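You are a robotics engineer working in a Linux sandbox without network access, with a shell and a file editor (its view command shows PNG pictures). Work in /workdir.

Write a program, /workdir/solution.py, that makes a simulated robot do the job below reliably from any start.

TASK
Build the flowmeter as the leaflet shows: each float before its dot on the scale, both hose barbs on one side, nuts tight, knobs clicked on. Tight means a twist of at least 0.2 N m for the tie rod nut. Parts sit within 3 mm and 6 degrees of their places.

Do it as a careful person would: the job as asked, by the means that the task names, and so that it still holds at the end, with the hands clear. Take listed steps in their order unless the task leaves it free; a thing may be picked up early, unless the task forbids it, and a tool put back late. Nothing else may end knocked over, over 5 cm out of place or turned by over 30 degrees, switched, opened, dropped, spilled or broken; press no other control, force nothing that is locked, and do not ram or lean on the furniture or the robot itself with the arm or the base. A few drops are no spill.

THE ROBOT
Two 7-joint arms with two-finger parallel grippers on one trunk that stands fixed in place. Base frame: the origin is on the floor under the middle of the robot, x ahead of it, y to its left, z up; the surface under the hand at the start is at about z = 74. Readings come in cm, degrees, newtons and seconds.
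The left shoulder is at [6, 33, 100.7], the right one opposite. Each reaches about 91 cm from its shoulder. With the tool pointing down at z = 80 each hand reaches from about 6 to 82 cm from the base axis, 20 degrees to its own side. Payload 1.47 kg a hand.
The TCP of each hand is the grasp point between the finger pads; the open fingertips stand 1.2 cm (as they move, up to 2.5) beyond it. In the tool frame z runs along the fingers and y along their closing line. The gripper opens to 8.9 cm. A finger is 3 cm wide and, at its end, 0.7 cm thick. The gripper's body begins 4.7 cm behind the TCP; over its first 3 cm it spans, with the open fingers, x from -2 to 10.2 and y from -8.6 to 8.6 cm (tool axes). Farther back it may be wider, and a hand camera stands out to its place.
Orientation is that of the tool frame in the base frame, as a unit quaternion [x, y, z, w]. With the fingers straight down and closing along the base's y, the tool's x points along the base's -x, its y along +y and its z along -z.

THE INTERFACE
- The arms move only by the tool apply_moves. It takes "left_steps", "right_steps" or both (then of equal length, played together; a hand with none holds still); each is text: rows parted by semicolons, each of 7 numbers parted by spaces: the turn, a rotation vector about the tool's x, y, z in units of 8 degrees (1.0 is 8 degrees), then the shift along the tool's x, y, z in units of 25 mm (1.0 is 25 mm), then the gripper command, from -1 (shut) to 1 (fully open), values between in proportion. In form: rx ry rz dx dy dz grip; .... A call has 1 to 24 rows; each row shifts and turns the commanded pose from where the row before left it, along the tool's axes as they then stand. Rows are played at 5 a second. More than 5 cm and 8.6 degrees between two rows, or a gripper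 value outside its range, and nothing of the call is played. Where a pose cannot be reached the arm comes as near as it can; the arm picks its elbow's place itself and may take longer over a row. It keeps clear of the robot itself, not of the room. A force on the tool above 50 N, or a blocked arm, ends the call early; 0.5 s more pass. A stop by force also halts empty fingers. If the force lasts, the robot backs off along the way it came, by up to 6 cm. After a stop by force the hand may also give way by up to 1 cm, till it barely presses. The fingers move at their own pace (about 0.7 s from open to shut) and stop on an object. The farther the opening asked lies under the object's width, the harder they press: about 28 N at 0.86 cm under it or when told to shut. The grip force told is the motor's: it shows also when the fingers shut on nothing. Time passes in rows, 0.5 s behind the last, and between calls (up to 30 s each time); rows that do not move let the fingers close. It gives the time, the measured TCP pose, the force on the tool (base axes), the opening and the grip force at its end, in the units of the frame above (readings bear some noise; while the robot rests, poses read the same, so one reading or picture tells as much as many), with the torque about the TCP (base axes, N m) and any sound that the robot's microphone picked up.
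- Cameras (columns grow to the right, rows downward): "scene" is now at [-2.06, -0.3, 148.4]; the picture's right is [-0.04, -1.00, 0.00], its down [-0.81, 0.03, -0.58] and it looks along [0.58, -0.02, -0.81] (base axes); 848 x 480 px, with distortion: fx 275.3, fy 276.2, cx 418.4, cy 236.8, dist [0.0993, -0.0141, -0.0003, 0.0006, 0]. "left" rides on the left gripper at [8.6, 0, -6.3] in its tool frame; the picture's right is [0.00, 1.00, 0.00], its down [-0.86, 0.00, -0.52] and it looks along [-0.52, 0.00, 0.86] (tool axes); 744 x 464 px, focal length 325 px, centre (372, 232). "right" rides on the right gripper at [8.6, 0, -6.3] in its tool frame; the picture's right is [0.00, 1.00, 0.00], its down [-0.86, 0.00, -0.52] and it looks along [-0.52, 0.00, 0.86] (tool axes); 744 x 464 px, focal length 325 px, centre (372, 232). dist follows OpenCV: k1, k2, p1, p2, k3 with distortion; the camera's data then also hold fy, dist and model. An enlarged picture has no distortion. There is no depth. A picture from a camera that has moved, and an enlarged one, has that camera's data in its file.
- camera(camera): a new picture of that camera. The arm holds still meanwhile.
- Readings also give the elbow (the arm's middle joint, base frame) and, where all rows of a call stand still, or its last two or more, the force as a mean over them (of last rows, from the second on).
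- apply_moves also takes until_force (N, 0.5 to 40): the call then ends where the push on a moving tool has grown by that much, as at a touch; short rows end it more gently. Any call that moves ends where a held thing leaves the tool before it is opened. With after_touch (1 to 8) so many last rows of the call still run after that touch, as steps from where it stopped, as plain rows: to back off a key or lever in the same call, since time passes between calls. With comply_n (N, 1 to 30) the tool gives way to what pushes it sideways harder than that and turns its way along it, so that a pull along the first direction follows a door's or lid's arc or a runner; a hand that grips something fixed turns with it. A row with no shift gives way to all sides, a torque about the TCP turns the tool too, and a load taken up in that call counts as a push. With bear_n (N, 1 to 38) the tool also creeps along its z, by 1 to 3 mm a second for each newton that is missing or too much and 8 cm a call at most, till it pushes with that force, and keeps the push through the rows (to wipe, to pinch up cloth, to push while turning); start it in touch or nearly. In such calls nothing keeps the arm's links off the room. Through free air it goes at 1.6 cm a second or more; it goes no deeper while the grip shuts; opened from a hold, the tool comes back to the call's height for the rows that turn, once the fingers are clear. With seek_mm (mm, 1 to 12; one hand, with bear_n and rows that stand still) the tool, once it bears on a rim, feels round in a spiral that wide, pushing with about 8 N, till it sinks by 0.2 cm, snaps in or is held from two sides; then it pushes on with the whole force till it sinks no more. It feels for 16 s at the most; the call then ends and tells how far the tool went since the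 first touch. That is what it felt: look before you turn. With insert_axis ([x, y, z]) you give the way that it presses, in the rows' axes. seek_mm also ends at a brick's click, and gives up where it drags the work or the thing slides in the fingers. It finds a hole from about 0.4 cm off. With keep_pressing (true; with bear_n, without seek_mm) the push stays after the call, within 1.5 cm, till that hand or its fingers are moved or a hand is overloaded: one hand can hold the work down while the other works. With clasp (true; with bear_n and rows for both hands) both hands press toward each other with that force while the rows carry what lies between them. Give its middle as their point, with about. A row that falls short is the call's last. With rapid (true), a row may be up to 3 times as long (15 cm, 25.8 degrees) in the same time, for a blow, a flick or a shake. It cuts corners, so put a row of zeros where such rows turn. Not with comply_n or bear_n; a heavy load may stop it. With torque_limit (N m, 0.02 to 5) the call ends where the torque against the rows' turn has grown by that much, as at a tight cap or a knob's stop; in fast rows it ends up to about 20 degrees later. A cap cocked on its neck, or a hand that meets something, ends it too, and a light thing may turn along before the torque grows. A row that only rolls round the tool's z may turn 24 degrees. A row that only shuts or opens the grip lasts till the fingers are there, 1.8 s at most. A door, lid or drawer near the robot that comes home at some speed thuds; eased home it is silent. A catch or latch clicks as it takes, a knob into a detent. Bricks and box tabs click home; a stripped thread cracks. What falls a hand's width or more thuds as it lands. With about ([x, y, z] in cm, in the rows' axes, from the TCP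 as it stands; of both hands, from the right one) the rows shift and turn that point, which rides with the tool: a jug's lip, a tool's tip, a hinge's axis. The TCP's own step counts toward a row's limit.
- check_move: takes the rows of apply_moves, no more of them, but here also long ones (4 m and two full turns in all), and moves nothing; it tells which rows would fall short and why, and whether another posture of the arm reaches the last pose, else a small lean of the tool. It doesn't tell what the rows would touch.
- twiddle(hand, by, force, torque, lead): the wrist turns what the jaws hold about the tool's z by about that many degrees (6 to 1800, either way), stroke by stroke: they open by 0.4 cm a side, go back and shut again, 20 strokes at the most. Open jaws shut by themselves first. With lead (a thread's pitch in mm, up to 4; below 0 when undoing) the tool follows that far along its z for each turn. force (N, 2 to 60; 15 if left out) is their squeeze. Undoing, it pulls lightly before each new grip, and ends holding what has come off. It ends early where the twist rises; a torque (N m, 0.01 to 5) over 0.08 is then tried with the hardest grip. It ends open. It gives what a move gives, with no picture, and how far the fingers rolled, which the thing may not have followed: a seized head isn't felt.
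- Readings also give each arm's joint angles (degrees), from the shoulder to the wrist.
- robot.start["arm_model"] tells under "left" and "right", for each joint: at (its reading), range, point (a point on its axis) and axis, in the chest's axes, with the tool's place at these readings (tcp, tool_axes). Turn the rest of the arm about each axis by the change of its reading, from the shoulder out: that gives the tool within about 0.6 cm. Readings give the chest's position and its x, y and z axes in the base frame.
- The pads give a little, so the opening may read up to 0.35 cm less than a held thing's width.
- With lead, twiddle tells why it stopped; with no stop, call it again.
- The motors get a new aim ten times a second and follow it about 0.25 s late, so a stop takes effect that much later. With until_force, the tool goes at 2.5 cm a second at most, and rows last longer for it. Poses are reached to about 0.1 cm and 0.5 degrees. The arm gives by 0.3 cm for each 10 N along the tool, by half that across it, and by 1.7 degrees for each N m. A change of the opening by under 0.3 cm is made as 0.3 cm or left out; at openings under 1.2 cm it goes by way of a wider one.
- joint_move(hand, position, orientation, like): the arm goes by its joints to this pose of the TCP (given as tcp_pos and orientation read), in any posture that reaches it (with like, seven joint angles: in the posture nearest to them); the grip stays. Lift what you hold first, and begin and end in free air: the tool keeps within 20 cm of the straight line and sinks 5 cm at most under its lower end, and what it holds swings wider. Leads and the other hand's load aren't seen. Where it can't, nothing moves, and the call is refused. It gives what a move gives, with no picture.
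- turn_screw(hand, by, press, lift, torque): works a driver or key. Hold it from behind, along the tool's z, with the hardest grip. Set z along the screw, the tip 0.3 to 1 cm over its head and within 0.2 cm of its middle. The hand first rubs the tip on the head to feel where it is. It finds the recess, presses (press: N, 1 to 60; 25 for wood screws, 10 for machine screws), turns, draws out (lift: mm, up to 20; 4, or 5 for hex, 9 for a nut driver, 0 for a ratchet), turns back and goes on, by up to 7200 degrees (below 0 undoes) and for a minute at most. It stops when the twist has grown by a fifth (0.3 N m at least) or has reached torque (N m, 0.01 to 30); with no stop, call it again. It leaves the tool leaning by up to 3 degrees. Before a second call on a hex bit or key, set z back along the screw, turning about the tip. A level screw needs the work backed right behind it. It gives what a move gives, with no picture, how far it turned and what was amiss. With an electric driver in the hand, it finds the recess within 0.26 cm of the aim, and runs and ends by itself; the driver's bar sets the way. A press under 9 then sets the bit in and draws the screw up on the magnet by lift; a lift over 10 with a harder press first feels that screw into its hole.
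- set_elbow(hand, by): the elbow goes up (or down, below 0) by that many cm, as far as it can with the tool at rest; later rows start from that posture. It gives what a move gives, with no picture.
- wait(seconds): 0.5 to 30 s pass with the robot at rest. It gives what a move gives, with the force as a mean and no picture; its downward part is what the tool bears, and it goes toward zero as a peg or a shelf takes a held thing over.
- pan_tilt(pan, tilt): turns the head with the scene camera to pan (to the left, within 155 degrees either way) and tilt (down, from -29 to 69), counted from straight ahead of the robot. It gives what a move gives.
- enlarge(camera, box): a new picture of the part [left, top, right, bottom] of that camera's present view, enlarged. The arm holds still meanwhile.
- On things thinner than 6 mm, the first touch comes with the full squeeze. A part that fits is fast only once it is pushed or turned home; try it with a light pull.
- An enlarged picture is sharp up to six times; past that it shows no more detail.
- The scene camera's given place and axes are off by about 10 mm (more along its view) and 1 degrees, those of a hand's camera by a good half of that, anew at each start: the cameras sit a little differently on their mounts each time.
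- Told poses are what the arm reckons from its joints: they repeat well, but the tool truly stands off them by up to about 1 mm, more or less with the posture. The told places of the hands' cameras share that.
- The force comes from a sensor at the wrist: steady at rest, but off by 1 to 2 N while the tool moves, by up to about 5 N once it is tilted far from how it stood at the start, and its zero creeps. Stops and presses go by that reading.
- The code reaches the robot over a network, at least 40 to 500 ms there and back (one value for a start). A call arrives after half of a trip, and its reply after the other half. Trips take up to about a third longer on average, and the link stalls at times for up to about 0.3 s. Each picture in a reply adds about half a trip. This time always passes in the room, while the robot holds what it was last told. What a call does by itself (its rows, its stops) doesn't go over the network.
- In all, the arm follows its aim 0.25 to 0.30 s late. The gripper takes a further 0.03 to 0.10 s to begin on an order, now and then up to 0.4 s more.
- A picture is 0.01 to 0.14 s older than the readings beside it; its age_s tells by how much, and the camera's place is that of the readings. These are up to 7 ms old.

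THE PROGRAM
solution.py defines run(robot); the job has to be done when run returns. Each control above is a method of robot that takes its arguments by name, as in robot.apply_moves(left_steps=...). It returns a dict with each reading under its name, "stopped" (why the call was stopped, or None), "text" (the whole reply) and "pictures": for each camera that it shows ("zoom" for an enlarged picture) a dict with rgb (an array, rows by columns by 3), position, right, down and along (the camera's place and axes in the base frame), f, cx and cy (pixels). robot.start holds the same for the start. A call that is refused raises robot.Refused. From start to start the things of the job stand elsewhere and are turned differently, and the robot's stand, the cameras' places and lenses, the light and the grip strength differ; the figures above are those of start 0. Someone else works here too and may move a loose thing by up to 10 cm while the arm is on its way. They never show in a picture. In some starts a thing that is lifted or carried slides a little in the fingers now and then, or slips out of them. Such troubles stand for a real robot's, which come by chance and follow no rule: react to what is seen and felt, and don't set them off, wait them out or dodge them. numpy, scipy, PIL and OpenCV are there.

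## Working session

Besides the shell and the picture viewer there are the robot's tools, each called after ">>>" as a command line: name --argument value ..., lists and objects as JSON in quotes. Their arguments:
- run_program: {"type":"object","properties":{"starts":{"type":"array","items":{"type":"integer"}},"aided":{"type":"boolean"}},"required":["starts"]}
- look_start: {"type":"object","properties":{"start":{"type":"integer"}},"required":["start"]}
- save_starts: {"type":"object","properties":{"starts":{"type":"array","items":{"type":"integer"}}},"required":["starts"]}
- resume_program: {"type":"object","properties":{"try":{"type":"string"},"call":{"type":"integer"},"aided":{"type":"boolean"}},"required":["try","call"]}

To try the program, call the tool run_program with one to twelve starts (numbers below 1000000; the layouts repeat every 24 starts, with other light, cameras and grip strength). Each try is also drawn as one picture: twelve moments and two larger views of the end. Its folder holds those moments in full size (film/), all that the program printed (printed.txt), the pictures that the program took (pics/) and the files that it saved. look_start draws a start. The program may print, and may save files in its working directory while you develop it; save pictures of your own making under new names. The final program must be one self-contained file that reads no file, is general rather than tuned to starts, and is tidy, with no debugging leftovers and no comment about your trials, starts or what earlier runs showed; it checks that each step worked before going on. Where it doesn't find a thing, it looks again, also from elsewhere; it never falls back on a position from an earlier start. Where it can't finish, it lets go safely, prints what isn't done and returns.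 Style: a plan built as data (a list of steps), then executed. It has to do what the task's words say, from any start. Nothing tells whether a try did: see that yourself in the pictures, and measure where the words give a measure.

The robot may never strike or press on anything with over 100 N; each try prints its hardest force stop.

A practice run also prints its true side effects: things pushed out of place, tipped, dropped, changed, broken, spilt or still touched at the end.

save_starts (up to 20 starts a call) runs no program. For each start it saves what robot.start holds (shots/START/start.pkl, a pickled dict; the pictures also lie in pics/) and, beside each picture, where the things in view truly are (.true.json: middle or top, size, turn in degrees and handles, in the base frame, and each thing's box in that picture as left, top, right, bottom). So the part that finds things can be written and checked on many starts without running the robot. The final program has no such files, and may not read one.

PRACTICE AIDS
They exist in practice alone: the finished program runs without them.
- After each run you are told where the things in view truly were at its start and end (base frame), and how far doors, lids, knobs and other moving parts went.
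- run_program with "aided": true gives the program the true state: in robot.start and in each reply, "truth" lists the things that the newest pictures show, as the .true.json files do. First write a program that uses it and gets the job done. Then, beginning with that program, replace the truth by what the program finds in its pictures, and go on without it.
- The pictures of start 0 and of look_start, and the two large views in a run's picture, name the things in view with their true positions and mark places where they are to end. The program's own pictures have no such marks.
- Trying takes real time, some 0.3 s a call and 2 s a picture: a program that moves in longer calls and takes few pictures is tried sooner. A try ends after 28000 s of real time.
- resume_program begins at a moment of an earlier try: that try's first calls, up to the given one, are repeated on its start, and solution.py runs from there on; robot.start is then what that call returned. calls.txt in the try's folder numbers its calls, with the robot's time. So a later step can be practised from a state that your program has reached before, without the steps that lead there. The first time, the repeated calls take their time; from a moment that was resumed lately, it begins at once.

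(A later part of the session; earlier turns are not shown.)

```bash
cd /workdir && cat src/04* 
```

```text
# ---------------------------------------------------------------- finding things

CELL = 0.75
GROUND_SHAPE = (220, 320)
GROUND = grid(CELL * np.arange(GROUND_SHAPE[0]) - 35, CELL * np.arange(GROUND_SHAPE[1]) - 120, [TABLE])
FLAT_DOUBT = np.array([1.0, 1.0, 0, 0, 0, 3.0])


def placed(things):
    return [(thing.kind.shape, thing.pose) for thing in things]


class Relief:
    """A map of the height of the highest of some points within a margin."""
    STEP = CELL / 3

    def __init__(self, cloud, margin):
        self.heights = np.full(3 * np.array(GROUND_SHAPE), TABLE, np.float32)
        np.maximum.at(self.heights, self.cells(cloud), cloud[:, 2])
        self.heights = cv2.dilate(self.heights, disc(2 * margin / self.STEP))

    def cells(self, points):
        return tuple(np.clip((points[..., k] - GROUND[0, k]) / self.STEP + 0.5, 0, size - 1).astype(int)
                     for k, size in enumerate(self.heights.shape))

    def at(self, points):
        return self.heights[self.cells(points)]

    def lift(self, poses, points):
        """How far each pose must rise to bring all of the points that ride with it above the map."""
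        points = carry(poses, points)
        return (self.at(points) - points[..., 2]).max(1)


def likely_poses(views, kind, cells, count):
    """Poses on the given cells of the ground at which the colours best suit a large thing."""
    headings = np.arange(0, 360 / len(kind.headings), 6)
    scores = np.ones((len(headings), len(cells)))
    for points, colours in kind.patches:
        heights, layer = np.unique(points[:, 2], return_inverse=True)
        seen = np.array([[view.lookup(view.colours, GROUND + height * Z) for height in heights] for view in views])
        shares = ((((seen & colours) > 0).sum(0) + 0.12) / ((seen > 0).sum(0) + 0.3)).astype(np.float32)
        for score, heading in zip(scores, headings):
            steps = np.round(carry(turn(Z, heading), points) / CELL).astype(int)
            offsets = layer * len(GROUND) + steps[:, 0] * GROUND_SHAPE[1] + steps[:, 1]
            score *= np.take(shares, cells + offsets[:, None], mode="clip").mean(0)
    poses = []
    for _ in range(count):
        way, cell = np.unravel_index(np.argmax(scores), scores.shape)
        poses.append(flat(*GROUND[cells[cell]], headings[way]))
        near = np.linalg.norm(GROUND[cells] - GROUND[cells[cell]], axis=1) < 2.5
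        scores[np.ix_(np.abs(wrap(headings - headings[way])) < 20, near)] = 0
    return poses


def showing(views, kind, pose):
    """In how many of the views, in shares, a thing shows the colour that tells which way round it stands."""
    points, colours = kind.tell
    return sum(((view.lookup(view.picture.colours, carry(pose, points)) & colours) > 0).mean() for view in views)


def without_glare(colours):
    """The colours, with the white patches that shine on brass counted as gold."""
    count, labels = cv2.connectedComponents((colours == WHITE).astype(np.uint8))
    grown = cv2.dilate(labels.astype(np.float32), np.ones((9, 9))).astype(int)
    ring = (grown > 0) & (labels == 0)
    gold = (colours == GOLD) * (1 + 5 * binary_fill_holes(labels))
    golden = np.bincount(grown[ring], gold[ring], count) / (np.bincount(grown[ring], minlength=count) + 1)
    return np.where(golden[labels] > 0.3, GOLD, colours).astype(np.uint8)


def blobs(view):
    """The small round parts that stand out from the table, each as (thing standing upright, pixels of its hull)."""
    found, colours = [], without_glare(view.colours)
    grain = int(max(1, 0.12 * view.scale(view.at_height(view.size / 2, TABLE))))
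    for colour in (GREEN, BLUE, RED, GOLD, NEUTRAL):
        mask = cv2.morphologyEx(((colours & colour) > 0).astype(np.uint8), cv2.MORPH_OPEN, disc(2), iterations=grain)
        for contour in cv2.findContours(mask, cv2.RETR_EXTERNAL, cv2.CHAIN_APPROX_SIMPLE)[0]:
            hull = cv2.convexHull(contour)
            moments = cv2.moments(hull)
            if moments["m00"] < 10:
                continue
            pixel = np.array([moments["m10"], moments["m01"]]) / moments["m00"]
            brightness = view.picture.tint[cv2.fillConvexPoly(np.zeros_like(mask), hull, 1) > 0, 2].mean()
            hue = colour if colour != NEUTRAL else WHITE if brightness > view.picture.table[2] - 0.25 else DARK
            things = [Thing(kind, frame(view.at_height(pixel, TABLE + kind.shape.middle[2]) - kind.shape.middle))
                      for kind in SMALL if kind.colour == hue]
            area = moments["m00"] + cv2.arcLength(hull, True) / 2
            misfits = [np.log(area / cv2.contourArea(cv2.convexHull(view.project(
                carry(thing.pose, thing.kind.shape.hulls[0])).astype(np.float32)))) for thing in things]
            best = int(np.argmin(np.abs(misfits)))
            thing, scale = things[best], view.scale(things[best].middle)
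            if not -0.9 < misfits[best] < 0.9 or scale < 3.5:
                continue
            rim = np.vstack([segment(a, b, 2)[0] for a, b in zip(hull[:, 0], np.roll(hull[:, 0], 1, 0))])
            ring = view.at_height(rim + unit(rim - pixel) * (2 + 0.6 * scale), TABLE)
            sharp = view.nearest_edges(rim, unit(rim - pixel), 3)[1].mean()
            if (view.lookup(view.colours, ring) == TAN).mean() > 0.55 and sharp > 0.35:
                found.append((thing, hull))
                blank = pixel + (hull[:, 0] - pixel) * 1.2 + unit(hull[:, 0] - pixel) * 2
                cv2.fillConvexPoly(colours, np.round(blank).astype(np.int32), 0)
    return found


def resting(kind, stance, x, y, heading=0.0):
    """The pose of a round part that stands (0), lies (90) or stands on its head (180) with its middle over x, y."""
    height = kind.shape.high[0] if stance == 90 else kind.shape.middle[2]
    return flat(x, y, TABLE + height, heading) @ turn(Y, stance) @ frame(-kind.shape.middle)


def stance_of(pose):
    return 90 * round(angle_between(pose[:3, 2], Z) / 90)


def examine(view, thing, hull):
    """Which part a blob in a close view is, and how it rests. Gives the kind and the fit, or two Nones."""
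    blob = cv2.fillConvexPoly(np.zeros(view.size[::-1], np.uint8), hull, 1) > 0
    pixel, results = view.project(thing.middle), []

    def overlap(kind, pose):
        covered = view.silhouette([(kind.shape, pose)])
        return (covered & blob).sum() / (covered | blob).sum()

    for kind in (kind for kind in SMALL if kind.colour == thing.kind.colour):
        for stance, odds in ((0, 0.03), (180, 0.0), (90, -0.03)):
            spot = view.at_height(pixel, carry(resting(kind, stance, 0, 0), kind.shape.middle)[2])[:2]
            guesses = [resting(kind, stance, *spot, heading) for heading in range(0, 360 if stance == 90 else 1, 20)]
            guess = max(guesses, key=lambda pose: overlap(kind, pose))
            if overlap(kind, guess) < 0.35:
                continue
            pivot = frame(carry(guess, kind.shape.middle))
            for flip in (0, 180) if stance == 90 else (0,):
                start = pivot @ turn(Z, flip) @ inverse(pivot) @ guess
                found = fit([view], kind.shape, start, (0.6, 0.6, 0, 0, 0, 16 * (stance == 90)),
                            (0, 0, 0.08, 0, 0, 0), pivot, tries=2)
                results.append((found.merit + 0.4 * overlap(kind, found.pose) + odds, kind, found))
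    return max(results, key=lambda result: result[0], default=(0, None, None))[1:]


def tinted(view, colour, scale, decoys):
    """The pixels of that colour that no decoy covers. Dark ones are those that are darker than their surroundings."""
    picture = view.picture
    mask = without_glare(picture.classify(1.4 if colour == BLUE else 1.0)) == colour
    if colour == DARK:
        hollow = cv2.morphologyEx(picture.tint[..., 2].copy(), cv2.MORPH_BLACKHAT, np.ones((int(3.2 * scale),) * 2))
        mask = (picture.colours & NEUTRAL > 0) & (hollow > 0.4)
    mask = (mask & ~view.silhouette(view.screens + decoys, round(0.25 * scale))).astype(np.uint8)
    return cv2.morphologyEx(mask, cv2.MORPH_OPEN, disc(1.3 * scale)) if colour == DARK else mask


def crossing(views, colour, decoys, points):
    """The one of the points at which all the views show that colour, or None."""
    sure = np.ones(len(points))
    for view in views:
        scale = np.median(view.scale(points))
        sure *= view.lookup(cv2.GaussianBlur(tinted(view, colour, scale, decoys).astype(np.float32), (0, 0),
                                             0.7 * scale), points)
    log("crossing", sure.max() ** (1 / len(views)), points[np.argmax(sure)])  # DEV
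    return points[np.argmax(sure)] if sure.max() > 0.04 ** len(views) else None


def tumbles(step):
    """Turns that point the z axis every way, about that many degrees apart."""
    return np.array([turn(Z, heading) @ turn(Y, tilt) for tilt in spaced(0, 180, step)
                     for heading in spaced(0, 360, step / (np.sin(np.radians(tilt)) + 1e-3))[1:]])


def fit_fallen(views, kind, point):
    """The pose of a round part that has its beacon near the point and may lie any way."""
    shape, step = kind.shape, 23 if kind.colour else 5

    def foot(poses):
        return carry(poses, shape.cloud)[..., 2].min(-1) - TABLE

    def anyhow(guess):
        found = fit(views, shape, guess, (0.25, 0.25, 0.25, 0.6 * step, 0.6 * step, 0), tries=1)
        return replace(found, support=found.support - max(0, -foot(found.pose) - 0.1))

    def on_table(guess):
        stance, middle = stance_of(guess), carry(guess, shape.middle)
        guess = resting(kind, stance, *middle[:2], heading_of(guess[:3, 2]))
        found = fit(views, shape, guess, (0.6, 0.6, 0, 0, 0, 10 * (stance == 90)), (0, 0, 0.08, 0, 0, 0),
                    frame(carry(guess, shape.middle)), tries=2)
        return replace(found, support=found.support + 0.05)

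    poses = frame(point) @ tumbles(step) @ shift(z=-kind.beacon[1])
    if kind.tell:
        poses = poses[foot(poses) > min(-1.2, foot(poses).max() - 0.1)]
        band = np.array([[showing(views, kind, pose @ shift(z=z)) for z in (-1.3, 0, 1.3)] for pose in poses])
        poses = poses[np.argsort(band @ (0.5, -1, 0.5))[:120]]
    motions = nudges(grid(*[spaced(-0.6, 0.6, 0.3)] * 3, [0], [0], [0]))
    scores = np.array([sum(edge_scores(view, shape, pose, motions, round(0.15 * view.scale(point))) for view in views)
                       for pose in poses])
    guesses = [poses[index] @ motions[np.argmax(scores[index])] for index in np.argsort(-scores.max(1))[:7]]
    fits = sorted(map(anyhow, guesses), key=lambda found: -found.support)[:2]
    fits += [anyhow(found.pose @ shift(z=shape.high[2]) @ turn(X, 180)) for found in fits]
    fits += [on_table(found.pose) for found in fits if foot(found.pose) < 0.7]
    log("fallen", kind.name, *[(round(f.support, 2), round(angle_between(f.pose[:3, 2], Z))) for f in fits])  # DEV
    best = max(fits, key=lambda found: found.merit)
    axis, tilt = best.pose[:3, 2], angle_between(best.pose[:3, 2], Z)
    tilt = 180 * round(tilt / 180) if abs(tilt - 90) > 90 - 0.3 * step else tilt
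    middle = flat(*carry(best.pose, shape.middle), heading_of(axis))
    return replace(best, pose=middle @ turn(Y, tilt) @ frame(-shape.middle))


class Bench:
    """What is known of the table and of the things on it."""

    def __init__(self):
        self.things = []
        self.bare = np.zeros(len(GROUND), bool)
        self.rim = np.array([[0, 0, 1e3]])
        self.dots = {}  # for each column, the float that the scale's dot asks for

    def one(self, kind):
        return next((thing for thing in self.things if thing.kind is kind), None)

    def loose(self, kind):
        return [thing for thing in self.things if thing.kind is kind and not thing.seat
                and not any(other.lost for other in (thing, thing.on) if other)]

    def count(self, kind):
        return len(self.loose(kind)) + sum(thing.kind is kind for thing in self.things if thing.seat)

    def occupant(self, seat):
        return next((thing for thing in self.things if thing.seat and thing.seat.place == seat.place), None)

    def forget(self, *things):
        self.things = [thing for thing in self.things if thing not in things]

    def riders(self, thing):
        return [other for other in self.things if other.on is thing]

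    def near(self, point):
        return [thing for thing in self.things if np.linalg.norm(thing.middle - point) < 30]

    def small_at(self, point):
        return [thing for thing in self.things if thing.kind.colour and not thing.on
                and np.linalg.norm(thing.middle - point) < 1.6]

    def whole(self, thing):
        """The shape of a thing together with all that stands on it."""
        return thing.kind.shape.joined([(rider.kind.shape, inverse(thing.pose) @ rider.pose)
                                        for rider in self.riders(thing)])

    def move(self, thing, pose):
        for rider in self.riders(thing):
            rider.pose = pose @ inverse(thing.pose) @ rider.pose
        thing.pose, thing.lost = pose, False

    def inland(self, points):
        """How far inside the table's rim each point lies."""
        return -(points[..., :2] @ self.rim[:, :2].T + self.rim[:, 2]).max(-1)

    def cloud(self, without=()):
        return np.vstack([np.zeros((0, 3))] + [carry(thing.pose, thing.kind.shape.cloud)
                                               for thing in self.things if thing not in without])

    def update(self, views):
        """Takes in wide views of the table as it is now."""
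        for view in views:
            self.bare |= (view.lookup(view.colours, GROUND) == TAN) & (view.scale(GROUND) > 3.5)
        solid = cv2.morphologyEx(self.bare.reshape(GROUND_SHAPE).astype(np.uint8), cv2.MORPH_OPEN, np.ones((4, 4)))
        _, labels, stats, _ = cv2.connectedComponentsWithStats(solid)
        if len(stats) < 2:
            return
        self.rim = ConvexHull(GROUND[labels.ravel() == 1 + np.argmax(stats[1:, cv2.CC_STAT_AREA]), :2]).equations
        for kind in LARGE:
            self.locate(kind, views)
        for view in views:
            self.note_small(view)
        if self.loose(SCALE) and not self.dots:
            self.read_scale(self.one(SCALE), views)

    def read_scale(self, scale, views):
        seen = np.array([view.lookup(view.picture.colours, carry(scale.pose, DOTS + offset))
                         for view in views for offset in grid((-0.3, 0, 0.3), [0], (-0.3, 0, 0.3))])
        votes = np.array([(seen == kind.colour).sum(0) for kind in FLOATS])
        if votes.max(0).min() >= 4 and len(set(votes.argmax(0))) == len(FLOATS):
            self.dots = {x: FLOATS[index] for x, index in zip(COLUMNS, votes.argmax(0))}

    def locate(self, kind, views):
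        """Confirms a large thing where it was, or else searches for it."""
        known = self.one(kind)
        if known and known.seat:
            return
        others = [thing for thing in self.things if not thing.kind.colour and not thing.lost
                  and known not in (thing, thing.on or thing)]
        views = [view.behind(placed(others)) for view in views]
        shape = self.whole(known) if known else kind.shape.joined([(held.shape, pose) for held, pose in kind.holds])
        if known and not known.lost:
            found = fit(views, shape, known.pose, FLAT_DOUBT / 2, tries=1)
            if found.support > 0.5 and found.tested > 150:
                self.move(known, found.pose)
            if found.support > 0.4 or found.tested < 150:
                return
            known.lost = True
        fits = []
        for guess in likely_poses(views, kind, np.flatnonzero(self.inland(GROUND) > -3), 3):
            rough = fit(views, shape, guess, 1.5 * FLAT_DOUBT, tries=2)
            fits += [fit(views, shape, rough.pose @ turn(Z, heading), FLAT_DOUBT / 2, tries=1)
                     for heading in kind.headings[1:] if not kind.tell] + [rough]
            if max(found.support for found in fits) > 0.7:
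                break
        found = max(fits, key=lambda found: found.support * min(1, found.tested / 150))
        lead = showing(views, kind, found.pose) - showing(views, kind, found.pose @ turn(Z, 180)) if kind.tell else 1
        log("locate", kind.name, *fits, round(lead, 2))  # DEV
        if found.support < 0.5 or found.tested < 150 or abs(lead) < 0.45:
            return
        pose = found.pose @ turn(Z, 180 * (lead < 0))
        if known:
            self.move(known, pose)
        else:
            thing = Thing(kind, pose)
            self.things += [thing] + [Thing(held, pose @ place, thing) for held, place in kind.holds]

    def decoys(self, kind):
        """What is known and might be taken for a fallen part of that kind, as (shape, pose) pairs."""
        pairs = []
        for thing in self.things:
            solids = thing.kind.shape.solids
            if thing.kind in (BASE, RACK, STAND, BLOCK):
                solids = [solid for solid in solids if not isinstance(solid, Box)]
            doubtful = thing.kind.colour and not thing.seat and self.count(thing.kind) > STOCK[thing.kind]
            if solids and (thing.kind is kind or not doubtful):
                pairs.append((Shape(solids), thing.pose))
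        return pairs

    def suspects(self, view, kind):
        """The points at which a wide view shows patches that may be fallen parts of that kind."""
        scale = view.scale(view.at_height(view.size / 2, TABLE))
        mask = cv2.morphologyEx(tinted(view, kind.beacon[0], scale, self.decoys(kind)), cv2.MORPH_CLOSE, disc(scale / 2))
        _, _, stats, pixels = cv2.connectedComponentsWithStats(mask)
        relief, found = Relief(self.cloud(), 0.5), []
        for area, pixel in zip(stats[1:, cv2.CC_STAT_AREA], pixels[1:]):
            ray = np.array([view.at_height(pixel, height) for height in spaced(TABLE + 19, TABLE, 0.25)])
            point = ray[np.argmax(ray[:, 2] < relief.at(ray) + 1)]
            area /= view.scale(point) ** 2
            if (0.6 if kind.colour else 0.12) < area < 14 and self.inland(point) > 0:
                found.append(point)
        return found

    def add_fallen(self, kind, pose):
        """Notes a fallen part in place of whatever it has been taken for."""
        part = Thing(kind, pose, fallen=True)
        self.things = [thing for thing in self.things if thing.seat or not thing.kind.colour
                       or kind.shape.distance(carry(inverse(pose), thing.middle)) > 0.4]
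        cloud = carry(pose, kind.shape.cloud)
        part.on = next((thing for thing in self.things if thing.kind in LARGE[1:] and not thing.on
                        and thing.kind.shape.distance(carry(inverse(thing.pose), cloud)).min() < 1), None)
        self.things.append(part)
        return part

    def note_small(self, view):
        """Forgets the small parts whose places the view shows bare, and notes those that it shows. Gives its blobs."""
        view = view.behind(placed(thing for thing in self.things if not thing.kind.colour and not thing.lost))
        found = [(thing, hull) for thing, hull in blobs(view) if self.inland(thing.middle) > 0.5]
        for thing in [thing for thing in self.things if thing.kind.colour and not thing.on]:
            core = thing.middle + grid((-0.3, 0, 0.3), (-0.3, 0, 0.3), [0])
            if (view.lookup(view.colours, core) == TAN).all() and view.scale(thing.middle) > 3.5:
                self.forget(thing)
        noted = []
        for thing, hull in found:
            same = self.small_at(thing.middle)
            if not (same and same[0].kind.colour == thing.kind.colour
                    and (same[0].lost or np.linalg.norm(same[0].middle - thing.middle) < 0.6)):
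                self.forget(*same)
                self.things.append(thing)
                same = [thing]
            noted.append((same[0], hull))
        return noted
```

```bash
cd /workdir && cat src/05* && sed -n 1,260p src/06*
```

```text
# ---------------------------------------------------------------- the arm's joints

JOINT_MARGIN = 8.0
FULL_STRETCH = 63.5  # from the shoulder to the wrist
WRIST = 24.7         # from the wrist to the TCP


class Chain:
    """The joints of one arm. Postures are arrays of seven angles; all methods take many at once."""

    def __init__(self, model, chest):
        self.at, self.range = np.array(model["at"]), np.array(model["range"])
        self.points = carry(chest, model["point"])
        self.axes = unit(np.array(model["axis"]) @ chest[:3, :3].T)
        self.tool = chest @ frame(model["tcp"], Rotation.from_matrix(np.transpose(model["tool_axes"])).as_matrix())
        self.shoulder = self.points[0]
        self.cross = np.array([np.cross(np.eye(3), axis) for axis in self.axes])

    def forward(self, postures):
        """The tool's poses, and each joint's point and axis."""
        count = len(postures)
        rotation, offset = np.tile(np.eye(3), (count, 1, 1)), np.zeros((count, 3))
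        points, axes = np.empty((count, 7, 3)), np.empty((count, 7, 3))
        angles = np.radians(postures - self.at)[..., None, None]
        sin, cos = np.sin(angles), np.cos(angles)
        for k, cross in enumerate(self.cross):
            points[:, k], axes[:, k] = rotation @ self.points[k] + offset, rotation @ self.axes[k]
            rotation = rotation @ (np.eye(3) + sin[:, k] * cross + (1 - cos[:, k]) * cross @ cross)
            offset = points[:, k] - rotation @ self.points[k]
        poses = np.tile(np.eye(4), (count, 1, 1))
        poses[:, :3, :3], poses[:, :3, 3] = rotation, offset
        return poses @ self.tool, points, axes

    def solve(self, poses, seeds=None):
        """Postures with the elbow up for these poses, and the strain of each: infinite if it is out of reach."""
        poses = np.asarray(poses).reshape(-1, 4, 4)
        if seeds is None:
            away = poses[:, :3, 3] - 20 * poses[:, :3, 2] - self.shoulder
            postures = np.tile([0.0, 10.0, 0.0, 100.0, 0.0, 80.0, 0.0], (len(poses), 1))
            postures[:, 0] = np.degrees(np.arctan2(away[:, 1], away[:, 0])) * np.sign(self.axes[0, 2])
            tool, _, axes = self.forward(postures)
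            wanted = poses[:, :3, 0]
            postures[:, 6] = np.degrees(np.arctan2((np.cross(tool[:, :3, 0], wanted) * axes[:, 6]).sum(1),
                                                   (tool[:, :3, 0] * wanted).sum(1)))
        else:
            postures = np.array(np.broadcast_to(seeds, (len(poses), 7)), float)
        low, high = self.range[:, 0] + JOINT_MARGIN, self.range[:, 1] - JOINT_MARGIN
        most_roll = high[6] - 15 if seeds is None else np.maximum(high[6] - 15, np.abs(postures[:, 6]) + 3)
        for count in range(30):
            tool, points, axes = self.forward(postures)
            error = np.hstack([poses[:, :3, 3] - tool[:, :3, 3], 20 * np.radians(rotation_vector(
                poses[:, :3, :3] @ tool[:, :3, :3].transpose(0, 2, 1)))])
            size = np.linalg.norm(error, axis=1)
            if size.max() < 0.02 and count > 5:
                break
            slopes = np.concatenate([np.cross(axes, tool[:, None, :3, 3] - points), 20 * axes], axis=2)
            back = slopes @ np.linalg.inv(slopes.transpose(0, 2, 1) @ slopes + 2 * np.eye(6))
            pull = -np.radians(postures) * (0, 0, 0.6, 0, 0.15, 0, 0) * (count < 18 and seeds is None)
            wish = error * np.minimum(1, 15 / (size + 1e-9))[:, None] - np.einsum("nji,nj->ni", slopes, pull)
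            postures += np.degrees(np.clip(np.einsum("nji,ni->nj", back, wish) + pull, -0.5, 0.5))
            postures[:, 6] = wrap(postures[:, 6])
            postures[:, :6] = np.clip(postures[:, :6], low[:6], high[:6])
        stretch = np.linalg.norm(points[:, 4] - self.shoulder, axis=1)
        spare = np.minimum(postures - low, high - postures)
        strain = 2 * (np.maximum(stretch - 55, 0) / 8) ** 2 + (np.maximum(1 - spare[:, 3:] / 45, 0) ** 2).sum(1)
        reached = (size < 0.1) & (stretch < FULL_STRETCH) & (np.abs(postures[:, 6]) < most_roll)
        return postures, np.where(reached, strain + (postures[:, 4] / 90) ** 2, np.inf)


# ---------------------------------------------------------------- planning

SPINS = np.array([turn(Z, angle) for angle in range(0, 360, 15)])
LOOK_HEIGHT, ROD_LOOK_HEIGHT = 4.5, 7.0
SIDESTEPS = np.vstack([[0, 0]] + [circle(radius, 0, 100)[0][:, :2] for radius in (3, 6, 10, 15)])
LEDGES = np.array([0, 0.6, 1.2, 1.55])  # heights of the low edges that a fallen part may lie against
DRAGS = circle(2.8, 0, 100)[0]
PAD_EDGE = np.vstack([grid(spaced(-1.57, 1.57, 0.3), [0], [0]), grid((-1.57, 1.57), [0], spaced(-3, 0, 0.3))])


@dataclass
class Goal:
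    """A part is to be let go in one of these poses. It comes from above. The other fields are as for a Seat."""
    poses: np.ndarray
    level: float = TABLE
    rim: float = np.inf
    lean: float = 65.0
    firm: bool = True
    push: float = 3.0
    entry: float = 0.4  # how far it goes down after it meets what takes it
    slack: float = 1.0  # how much higher it may come to rest
    seat: Seat = None

    @property
    def hover(self):
        return self.entry + 2.2


@dataclass
class Transfer:
    """One hand takes a thing at the pose pick, carries it in the pose hold, and lets it go at the pose place."""
    cost: float
    arm: "Arm"
    thing: Thing
    hold: np.ndarray
    pick: np.ndarray
    place: np.ndarray
    goal: Goal


@dataclass
class Course:
    """A tow of the base: the rod's x, the bearing and the length. Things in the way must first leave the ground."""
    rod: float
    bearing: float
    length: float
    arm: "Arm"
    grip: np.ndarray
    in_the_way: list
    ground: np.ndarray


def spun(kind, pose):
    """The poses that are the same to a part and leave the fingers' closing line level."""
    poses = pose @ SPINS if kind.round else pose[None]
    return poses[np.abs(poses[:, 2, 1]) < max(0.2, np.abs(poses[:, 2, 1]).min() + 0.01)]


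def seat_goal(seat, base):
    entry = seat.mouth - seat.place[2] - seat.drop
    return Goal(spun(seat.kind, base @ shift(*seat.place) @ shift(z=seat.drop)), base[2, 3] + seat.level, seat.rim,
                seat.lean, seat.firm, seat.push, entry, np.clip(0.45 * entry, 0.3, 0.45), seat)


def lean_of(poses):
    return np.degrees(np.arccos(np.clip(-poses[..., 2, 2], -1, 1)))


def alike(poses, pose, angle):
    """Which of the poses are near that pose and turned from it by less than the angle."""
    return ((np.linalg.norm(poses[:, :3, 3] - pose[:3, 3], axis=1) < 9)
            & (np.linalg.norm(rotation_vector(inverse(pose) @ poses), axis=1) < angle))


class Space:
    """The room that things, the table and the robot's shoulders leave to an arm."""

    def __init__(self, bench, arms, without=()):
        self.bench, self.things = bench, bench.cloud(without)
        column = cylinder(10, 62, 108).surface(2.5)
        self.cloud = np.vstack([self.things] + [column + arm.chain.shoulder * (1, 1, 0) for arm in arms])

    def gap(self, shape, pose, above=-np.inf, within=3.0):
        """How near a shape comes to anything that is higher than above."""
        points = self.cloud[(np.linalg.norm(self.cloud - carry(pose, shape.middle), axis=1) < shape.radius + within)
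                            & (self.cloud[:, 2] > above)]
        points = (points - pose[:3, 3]) @ pose[:3, :3]
        points = points[np.all((points > shape.low - within) & (points < shape.high + within), axis=1)]
        to_table = carry(pose, shape.corners)[:, 2].min() - TABLE if above < TABLE - 1 else within
        return min(shape.distance(points).min(initial=within), to_table)

    def arm_gap(self, chain, posture):
        """How near the forearm and the wrist come to things or to the table."""
        joints = chain.forward(posture[None])[1][0]
        centres = joints[4] + spaced(0, 1, 0.34)[:, None] * (joints[3] - joints[4])
        to_things = np.linalg.norm(self.things[::5, None] - centres, axis=2).min(initial=20)
        return min(to_things, centres[:, 2].min() - TABLE) - 6.5

    def at_work(self, pose, opening):
        """The hand's least gap where it comes straight down to work. The fingers may come close to what is below."""
        tips = carry(pose, fingers(opening).corners)[:, 2].min()
        return min(self.gap(fingers(opening), pose, above=tips - 0.05), self.gap(BODY, pose) - 0.6)

    def under_way(self, pose, opening, load):
        """The least gap of the hand and of what it holds."""
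        shapes = [(fingers(opening), pose), (BODY, pose)] + ([(load.kind.shape, pose @ load.pose)] if load else [])
        return min(self.gap(shape, at) for shape, at in shapes)

    def sight(self, eye, focus):
        """A cost for things near a line of sight, and for a line that is nearly level."""
        ray, offsets = unit(eye - focus), self.things - focus
        along = offsets @ ray
        amid = (along > 2.2) & (along < np.linalg.norm(eye - focus))
        miss = np.linalg.norm(offsets[amid] - along[amid, None] * ray, axis=1).min(initial=2.0)
        return (2 - miss) ** 2 + (max(0, angle_between(ray, Z) - 65) / 12) ** 2


@dataclass
class Site:
    """Where a hand is to work: its opening, from how much higher it looks first, at what, and an easy lean."""
    opening: float
    raised: float
    focus: np.ndarray
    easy_lean: float
    least_gap: float = 0.05

    @classmethod
    def of_thing(cls, thing):
        return cls(thing.kind.release, LOOK_HEIGHT, carry(thing.pose, np.mean(thing.kind.zone) * Z), 35)

    @classmethod
    def of_goal(cls, goal, kind):
        return cls(kind.release, goal.hover, goal.poses[0, :3, 3] + goal.entry * Z, 22)

    def rate(self, arm, poses, shunned):
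        """Postures for these poses of the hand, and their costs. Poses near shunned ones cost more."""
        postures, costs = np.zeros((len(poses), 7)), np.full(len(poses), np.inf)
        near = np.linalg.norm(carry(poses, [-WRIST * Z])[:, 0] - arm.chain.shoulder, axis=1) < FULL_STRETCH + 8
        if near.any():
            above, high = arm.chain.solve(shift(z=self.raised) @ poses[near])
            postures[near], low = arm.chain.solve(poses[near], above)
            costs[near] = (low + high) / 2
        costs += (lean_of(poses) / self.easy_lean) ** 2 + 0.15 * (lean_of(poses) > 3) + 25 * np.abs(poses[:, 2, 1])
        costs += 0.002 * np.abs(postures[:, 6] - arm.posture[6]) + 0.6 * ~alike(poses, arm.aim, 5)
        return postures, costs + 2.0 * sum(alike(poses, pose, 35) for pose in shunned)

    def cheapest(self, space, arm, poses, postures, costs, bound):
        """The best of these poses once the hand's room and view are counted, as (cost, pose)."""
        best = (bound, None)
        for index in np.argsort(costs):
            if costs[index] >= best[0]:
                break
            gap, eye = space.at_work(poses[index], self.opening), (poses[index] @ MOUNT)[:3, 3] + self.raised * Z
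            if gap < self.least_gap:
                continue
            cost = costs[index] + 2.5 * max(0, 1.2 - gap) ** 2 + space.sight(eye, self.focus)
            if cost < best[0] and space.arm_gap(arm.chain, postures[index]) > 1.5:
                best = (cost, poses[index])
        return best


def best_hold(kind, pitch, aside, limits):
    """The hold with that pitch that gets the most of a part between the pads, aside of their middle, and that length.

    Each limit (the part's pose, level, rim) keeps the pads above that level within rim of the part's axis.
    """
    pitched = turn(Y, 180 + pitch)
    tips = grid(spaced(-1.6, 1.6, 0.08), [0], spaced(kind.zone[0] - 0.8, kind.zone[1] + 0.6, 0.05))
    edges = tips[:, None] + carry(pitched, PAD_EDGE)
    free = np.ones(len(tips), bool)
    for pose, level, rim in limits:
        free &= ((edges @ pose[2, :3] + pose[2, 3] > level + 0.17) | (np.abs(edges[..., 0]) > rim)).all(1)
    axis = (grid([0], [0], spaced(*kind.zone, 0.05)) - tips[:, None]) @ pitched[:3, :3]
    covered = (np.abs(axis[..., 0]) < 1.35) & (axis[..., 2] < -0.1) & (axis[..., 2] > -3.6)
    lengths = 0.05 * covered.sum(1) * free
    middles = (axis * covered[..., None]).sum(1) / np.maximum(covered.sum(1), 1)[:, None]
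    astray = (0.2 + abs(aside)) * np.abs(middles[:, 0] - aside)
    best = np.argmax(np.minimum(lengths, 1) + 0.3 * lengths - astray + 0.05 * middles[:, 2] - 2 * (lengths < 0.3))
    return inverse(frame(tips[best]) @ pitched @ shift(z=-fingertip(kind.width))), lengths[best]


def grips(thing, goal, floor=TABLE, aside=0):
    """The ways to hold a thing for a goal, each as (cost, hold, the hand's poses at the start, those at the goal)."""
    kind, starts = thing.kind, spun(thing.kind, thing.pose)
    if kind in PLATES:
        starts = np.array([thing.pose @ turn(X, roll) for roll in (0, -4.5, 4.5)])
    for flip, pitch in grid((0,) if kind.round else (0, 180), np.arange(-180, 180, 7.5)):
        facing = turn(Z, flip) @ turn(Y, 180 + pitch)
        begin, end = starts[lean_of(starts @ facing) < 65], goal.poses[lean_of(goal.poses @ facing) < goal.lean]
        if not len(begin) or not len(end):
            continue
        hold, length = best_hold(kind, pitch, aside, [(begin[0] @ turn(Z, flip), floor, np.inf),
                                                      (end[0] @ turn(Z, flip), goal.level, goal.rim)])
        for offset in kind.offsets if length > 0.28 else ():
            held = hold @ turn(Z, flip) @ shift(-offset)
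            if BODY.distance(carry(held, kind.shape.cloud)).min() > 0.5:
                cost = 2 * max(0, 1 - length) + 0.1 * abs(offset)
                yield cost, held, begin @ inverse(held), end @ inverse(held)


def plan_route(space, arm, goal, opening):
    """Legs, each a list of poses, that take the hand from where it is to the goal: up, across and down."""
    def gap(pose):
        return space.under_way(pose, opening, arm.load)

    def climb(pose, posture, height):
        """A pose at that height that is reached in a straight line, and its posture."""
        rise, need = max(0.0, height - pose[2, 3]), np.clip(gap(pose) - 0.35, 0.05, 1.2) if gap(pose) > 0.1 else -np.inf
        vias = np.array([shift(*offset, rise) @ pose for offset in SIDESTEPS])
        postures, strain = arm.chain.solve(vias, posture)
        for index in np.argsort(strain + np.linalg.norm(SIDESTEPS, axis=1) / 2)[:min(12, np.isfinite(strain).sum())]:
            shares = spaced(0, 1, 1.5 / (apart(pose, vias[index])[0] + 1e-3))[1:]
            if gap(vias[index]) > 2 and all(gap(between(pose, vias[index], share)) > need for share in shares):
                return vias[index], postures[index]
        return None

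    end, strain = arm.chain.solve(goal)
    if np.isinf(strain[0]):
        raise Setback("a pose is out of reach")
    lowest = max(goal[2, 3], arm.aim[2, 3]) if arm.load else TABLE + ROD_TOP + 5
    for height in lowest + np.array([0, 2, 4, 6, 8, 11, 14, 17, 21, 26]):
        up, down = climb(arm.aim, arm.posture, height), climb(goal, end[0], height)
        if not up or not down:
            continue
        postures = up[1] + spaced(0, 1, 3 / (np.abs(down[1] - up[1]).max() + 1))[1:, None] * (down[1] - up[1])
        across = list(arm.chain.forward(postures)[0])[:-1]
        if all(gap(pose) > 2 for pose in across) and all(space.arm_gap(arm.chain, q) > 2 for q in postures[::3]):
            return [[up[0]], across + [down[0]], [goal]]
    raise Setback("there is no free way for the hand")


def cheapest_way(spots, tolls, start, end):
    """A smooth line over some of the spots from start to end, along which the tolls add up to the least."""
    tree = cKDTree(spots)
    links = tree.sparse_distance_matrix(tree, 4.6 * CELL, output_type="coo_matrix")
    links.data *= tolls[links.row] + tolls[links.col]
    first, last = tree.query([start, end])[1]
    way, onward = [first], dijkstra(links, indices=last, return_predecessors=True)[1]
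    while onward[way[-1]] >= 0:
        way.append(onward[way[-1]])
    corners = np.vstack([start, spots[way[1:-1]], end])
    marks = np.append(0, np.cumsum(np.linalg.norm(np.diff(corners, axis=0), axis=1)))
    line = np.column_stack([np.interp(np.linspace(0, marks[-1], 100), marks, values) for values in corners.T])
    padded = np.pad(line, ((99, 99), (0, 0)), "reflect", reflect_type="odd")
    return gaussian_filter1d(padded, 150 / marks[-1], axis=0)[99:-99]


def low_route(space, arm, goal):
    """Legs that carry a load low and over bare table, where it takes least harm if it slips. None if there are none."""
    chain, start, end = arm.chain, arm.aim[:3, 3] * (1, 1, 0), goal[:3, 3] * (1, 1, 0)
    final, strain = chain.solve(goal)
    if np.isinf(strain[0]) or np.linalg.norm(end - start) < 4:
        return None
    postures = np.linspace(arm.posture, final[0], 200)
    swing = chain.forward(postures)[0]
    load = carry(arm.load.pose, arm.load.kind.shape.cloud)
    points = np.vstack([load, fingers(arm.load.kind.width).cloud, BODY.cloud])
```

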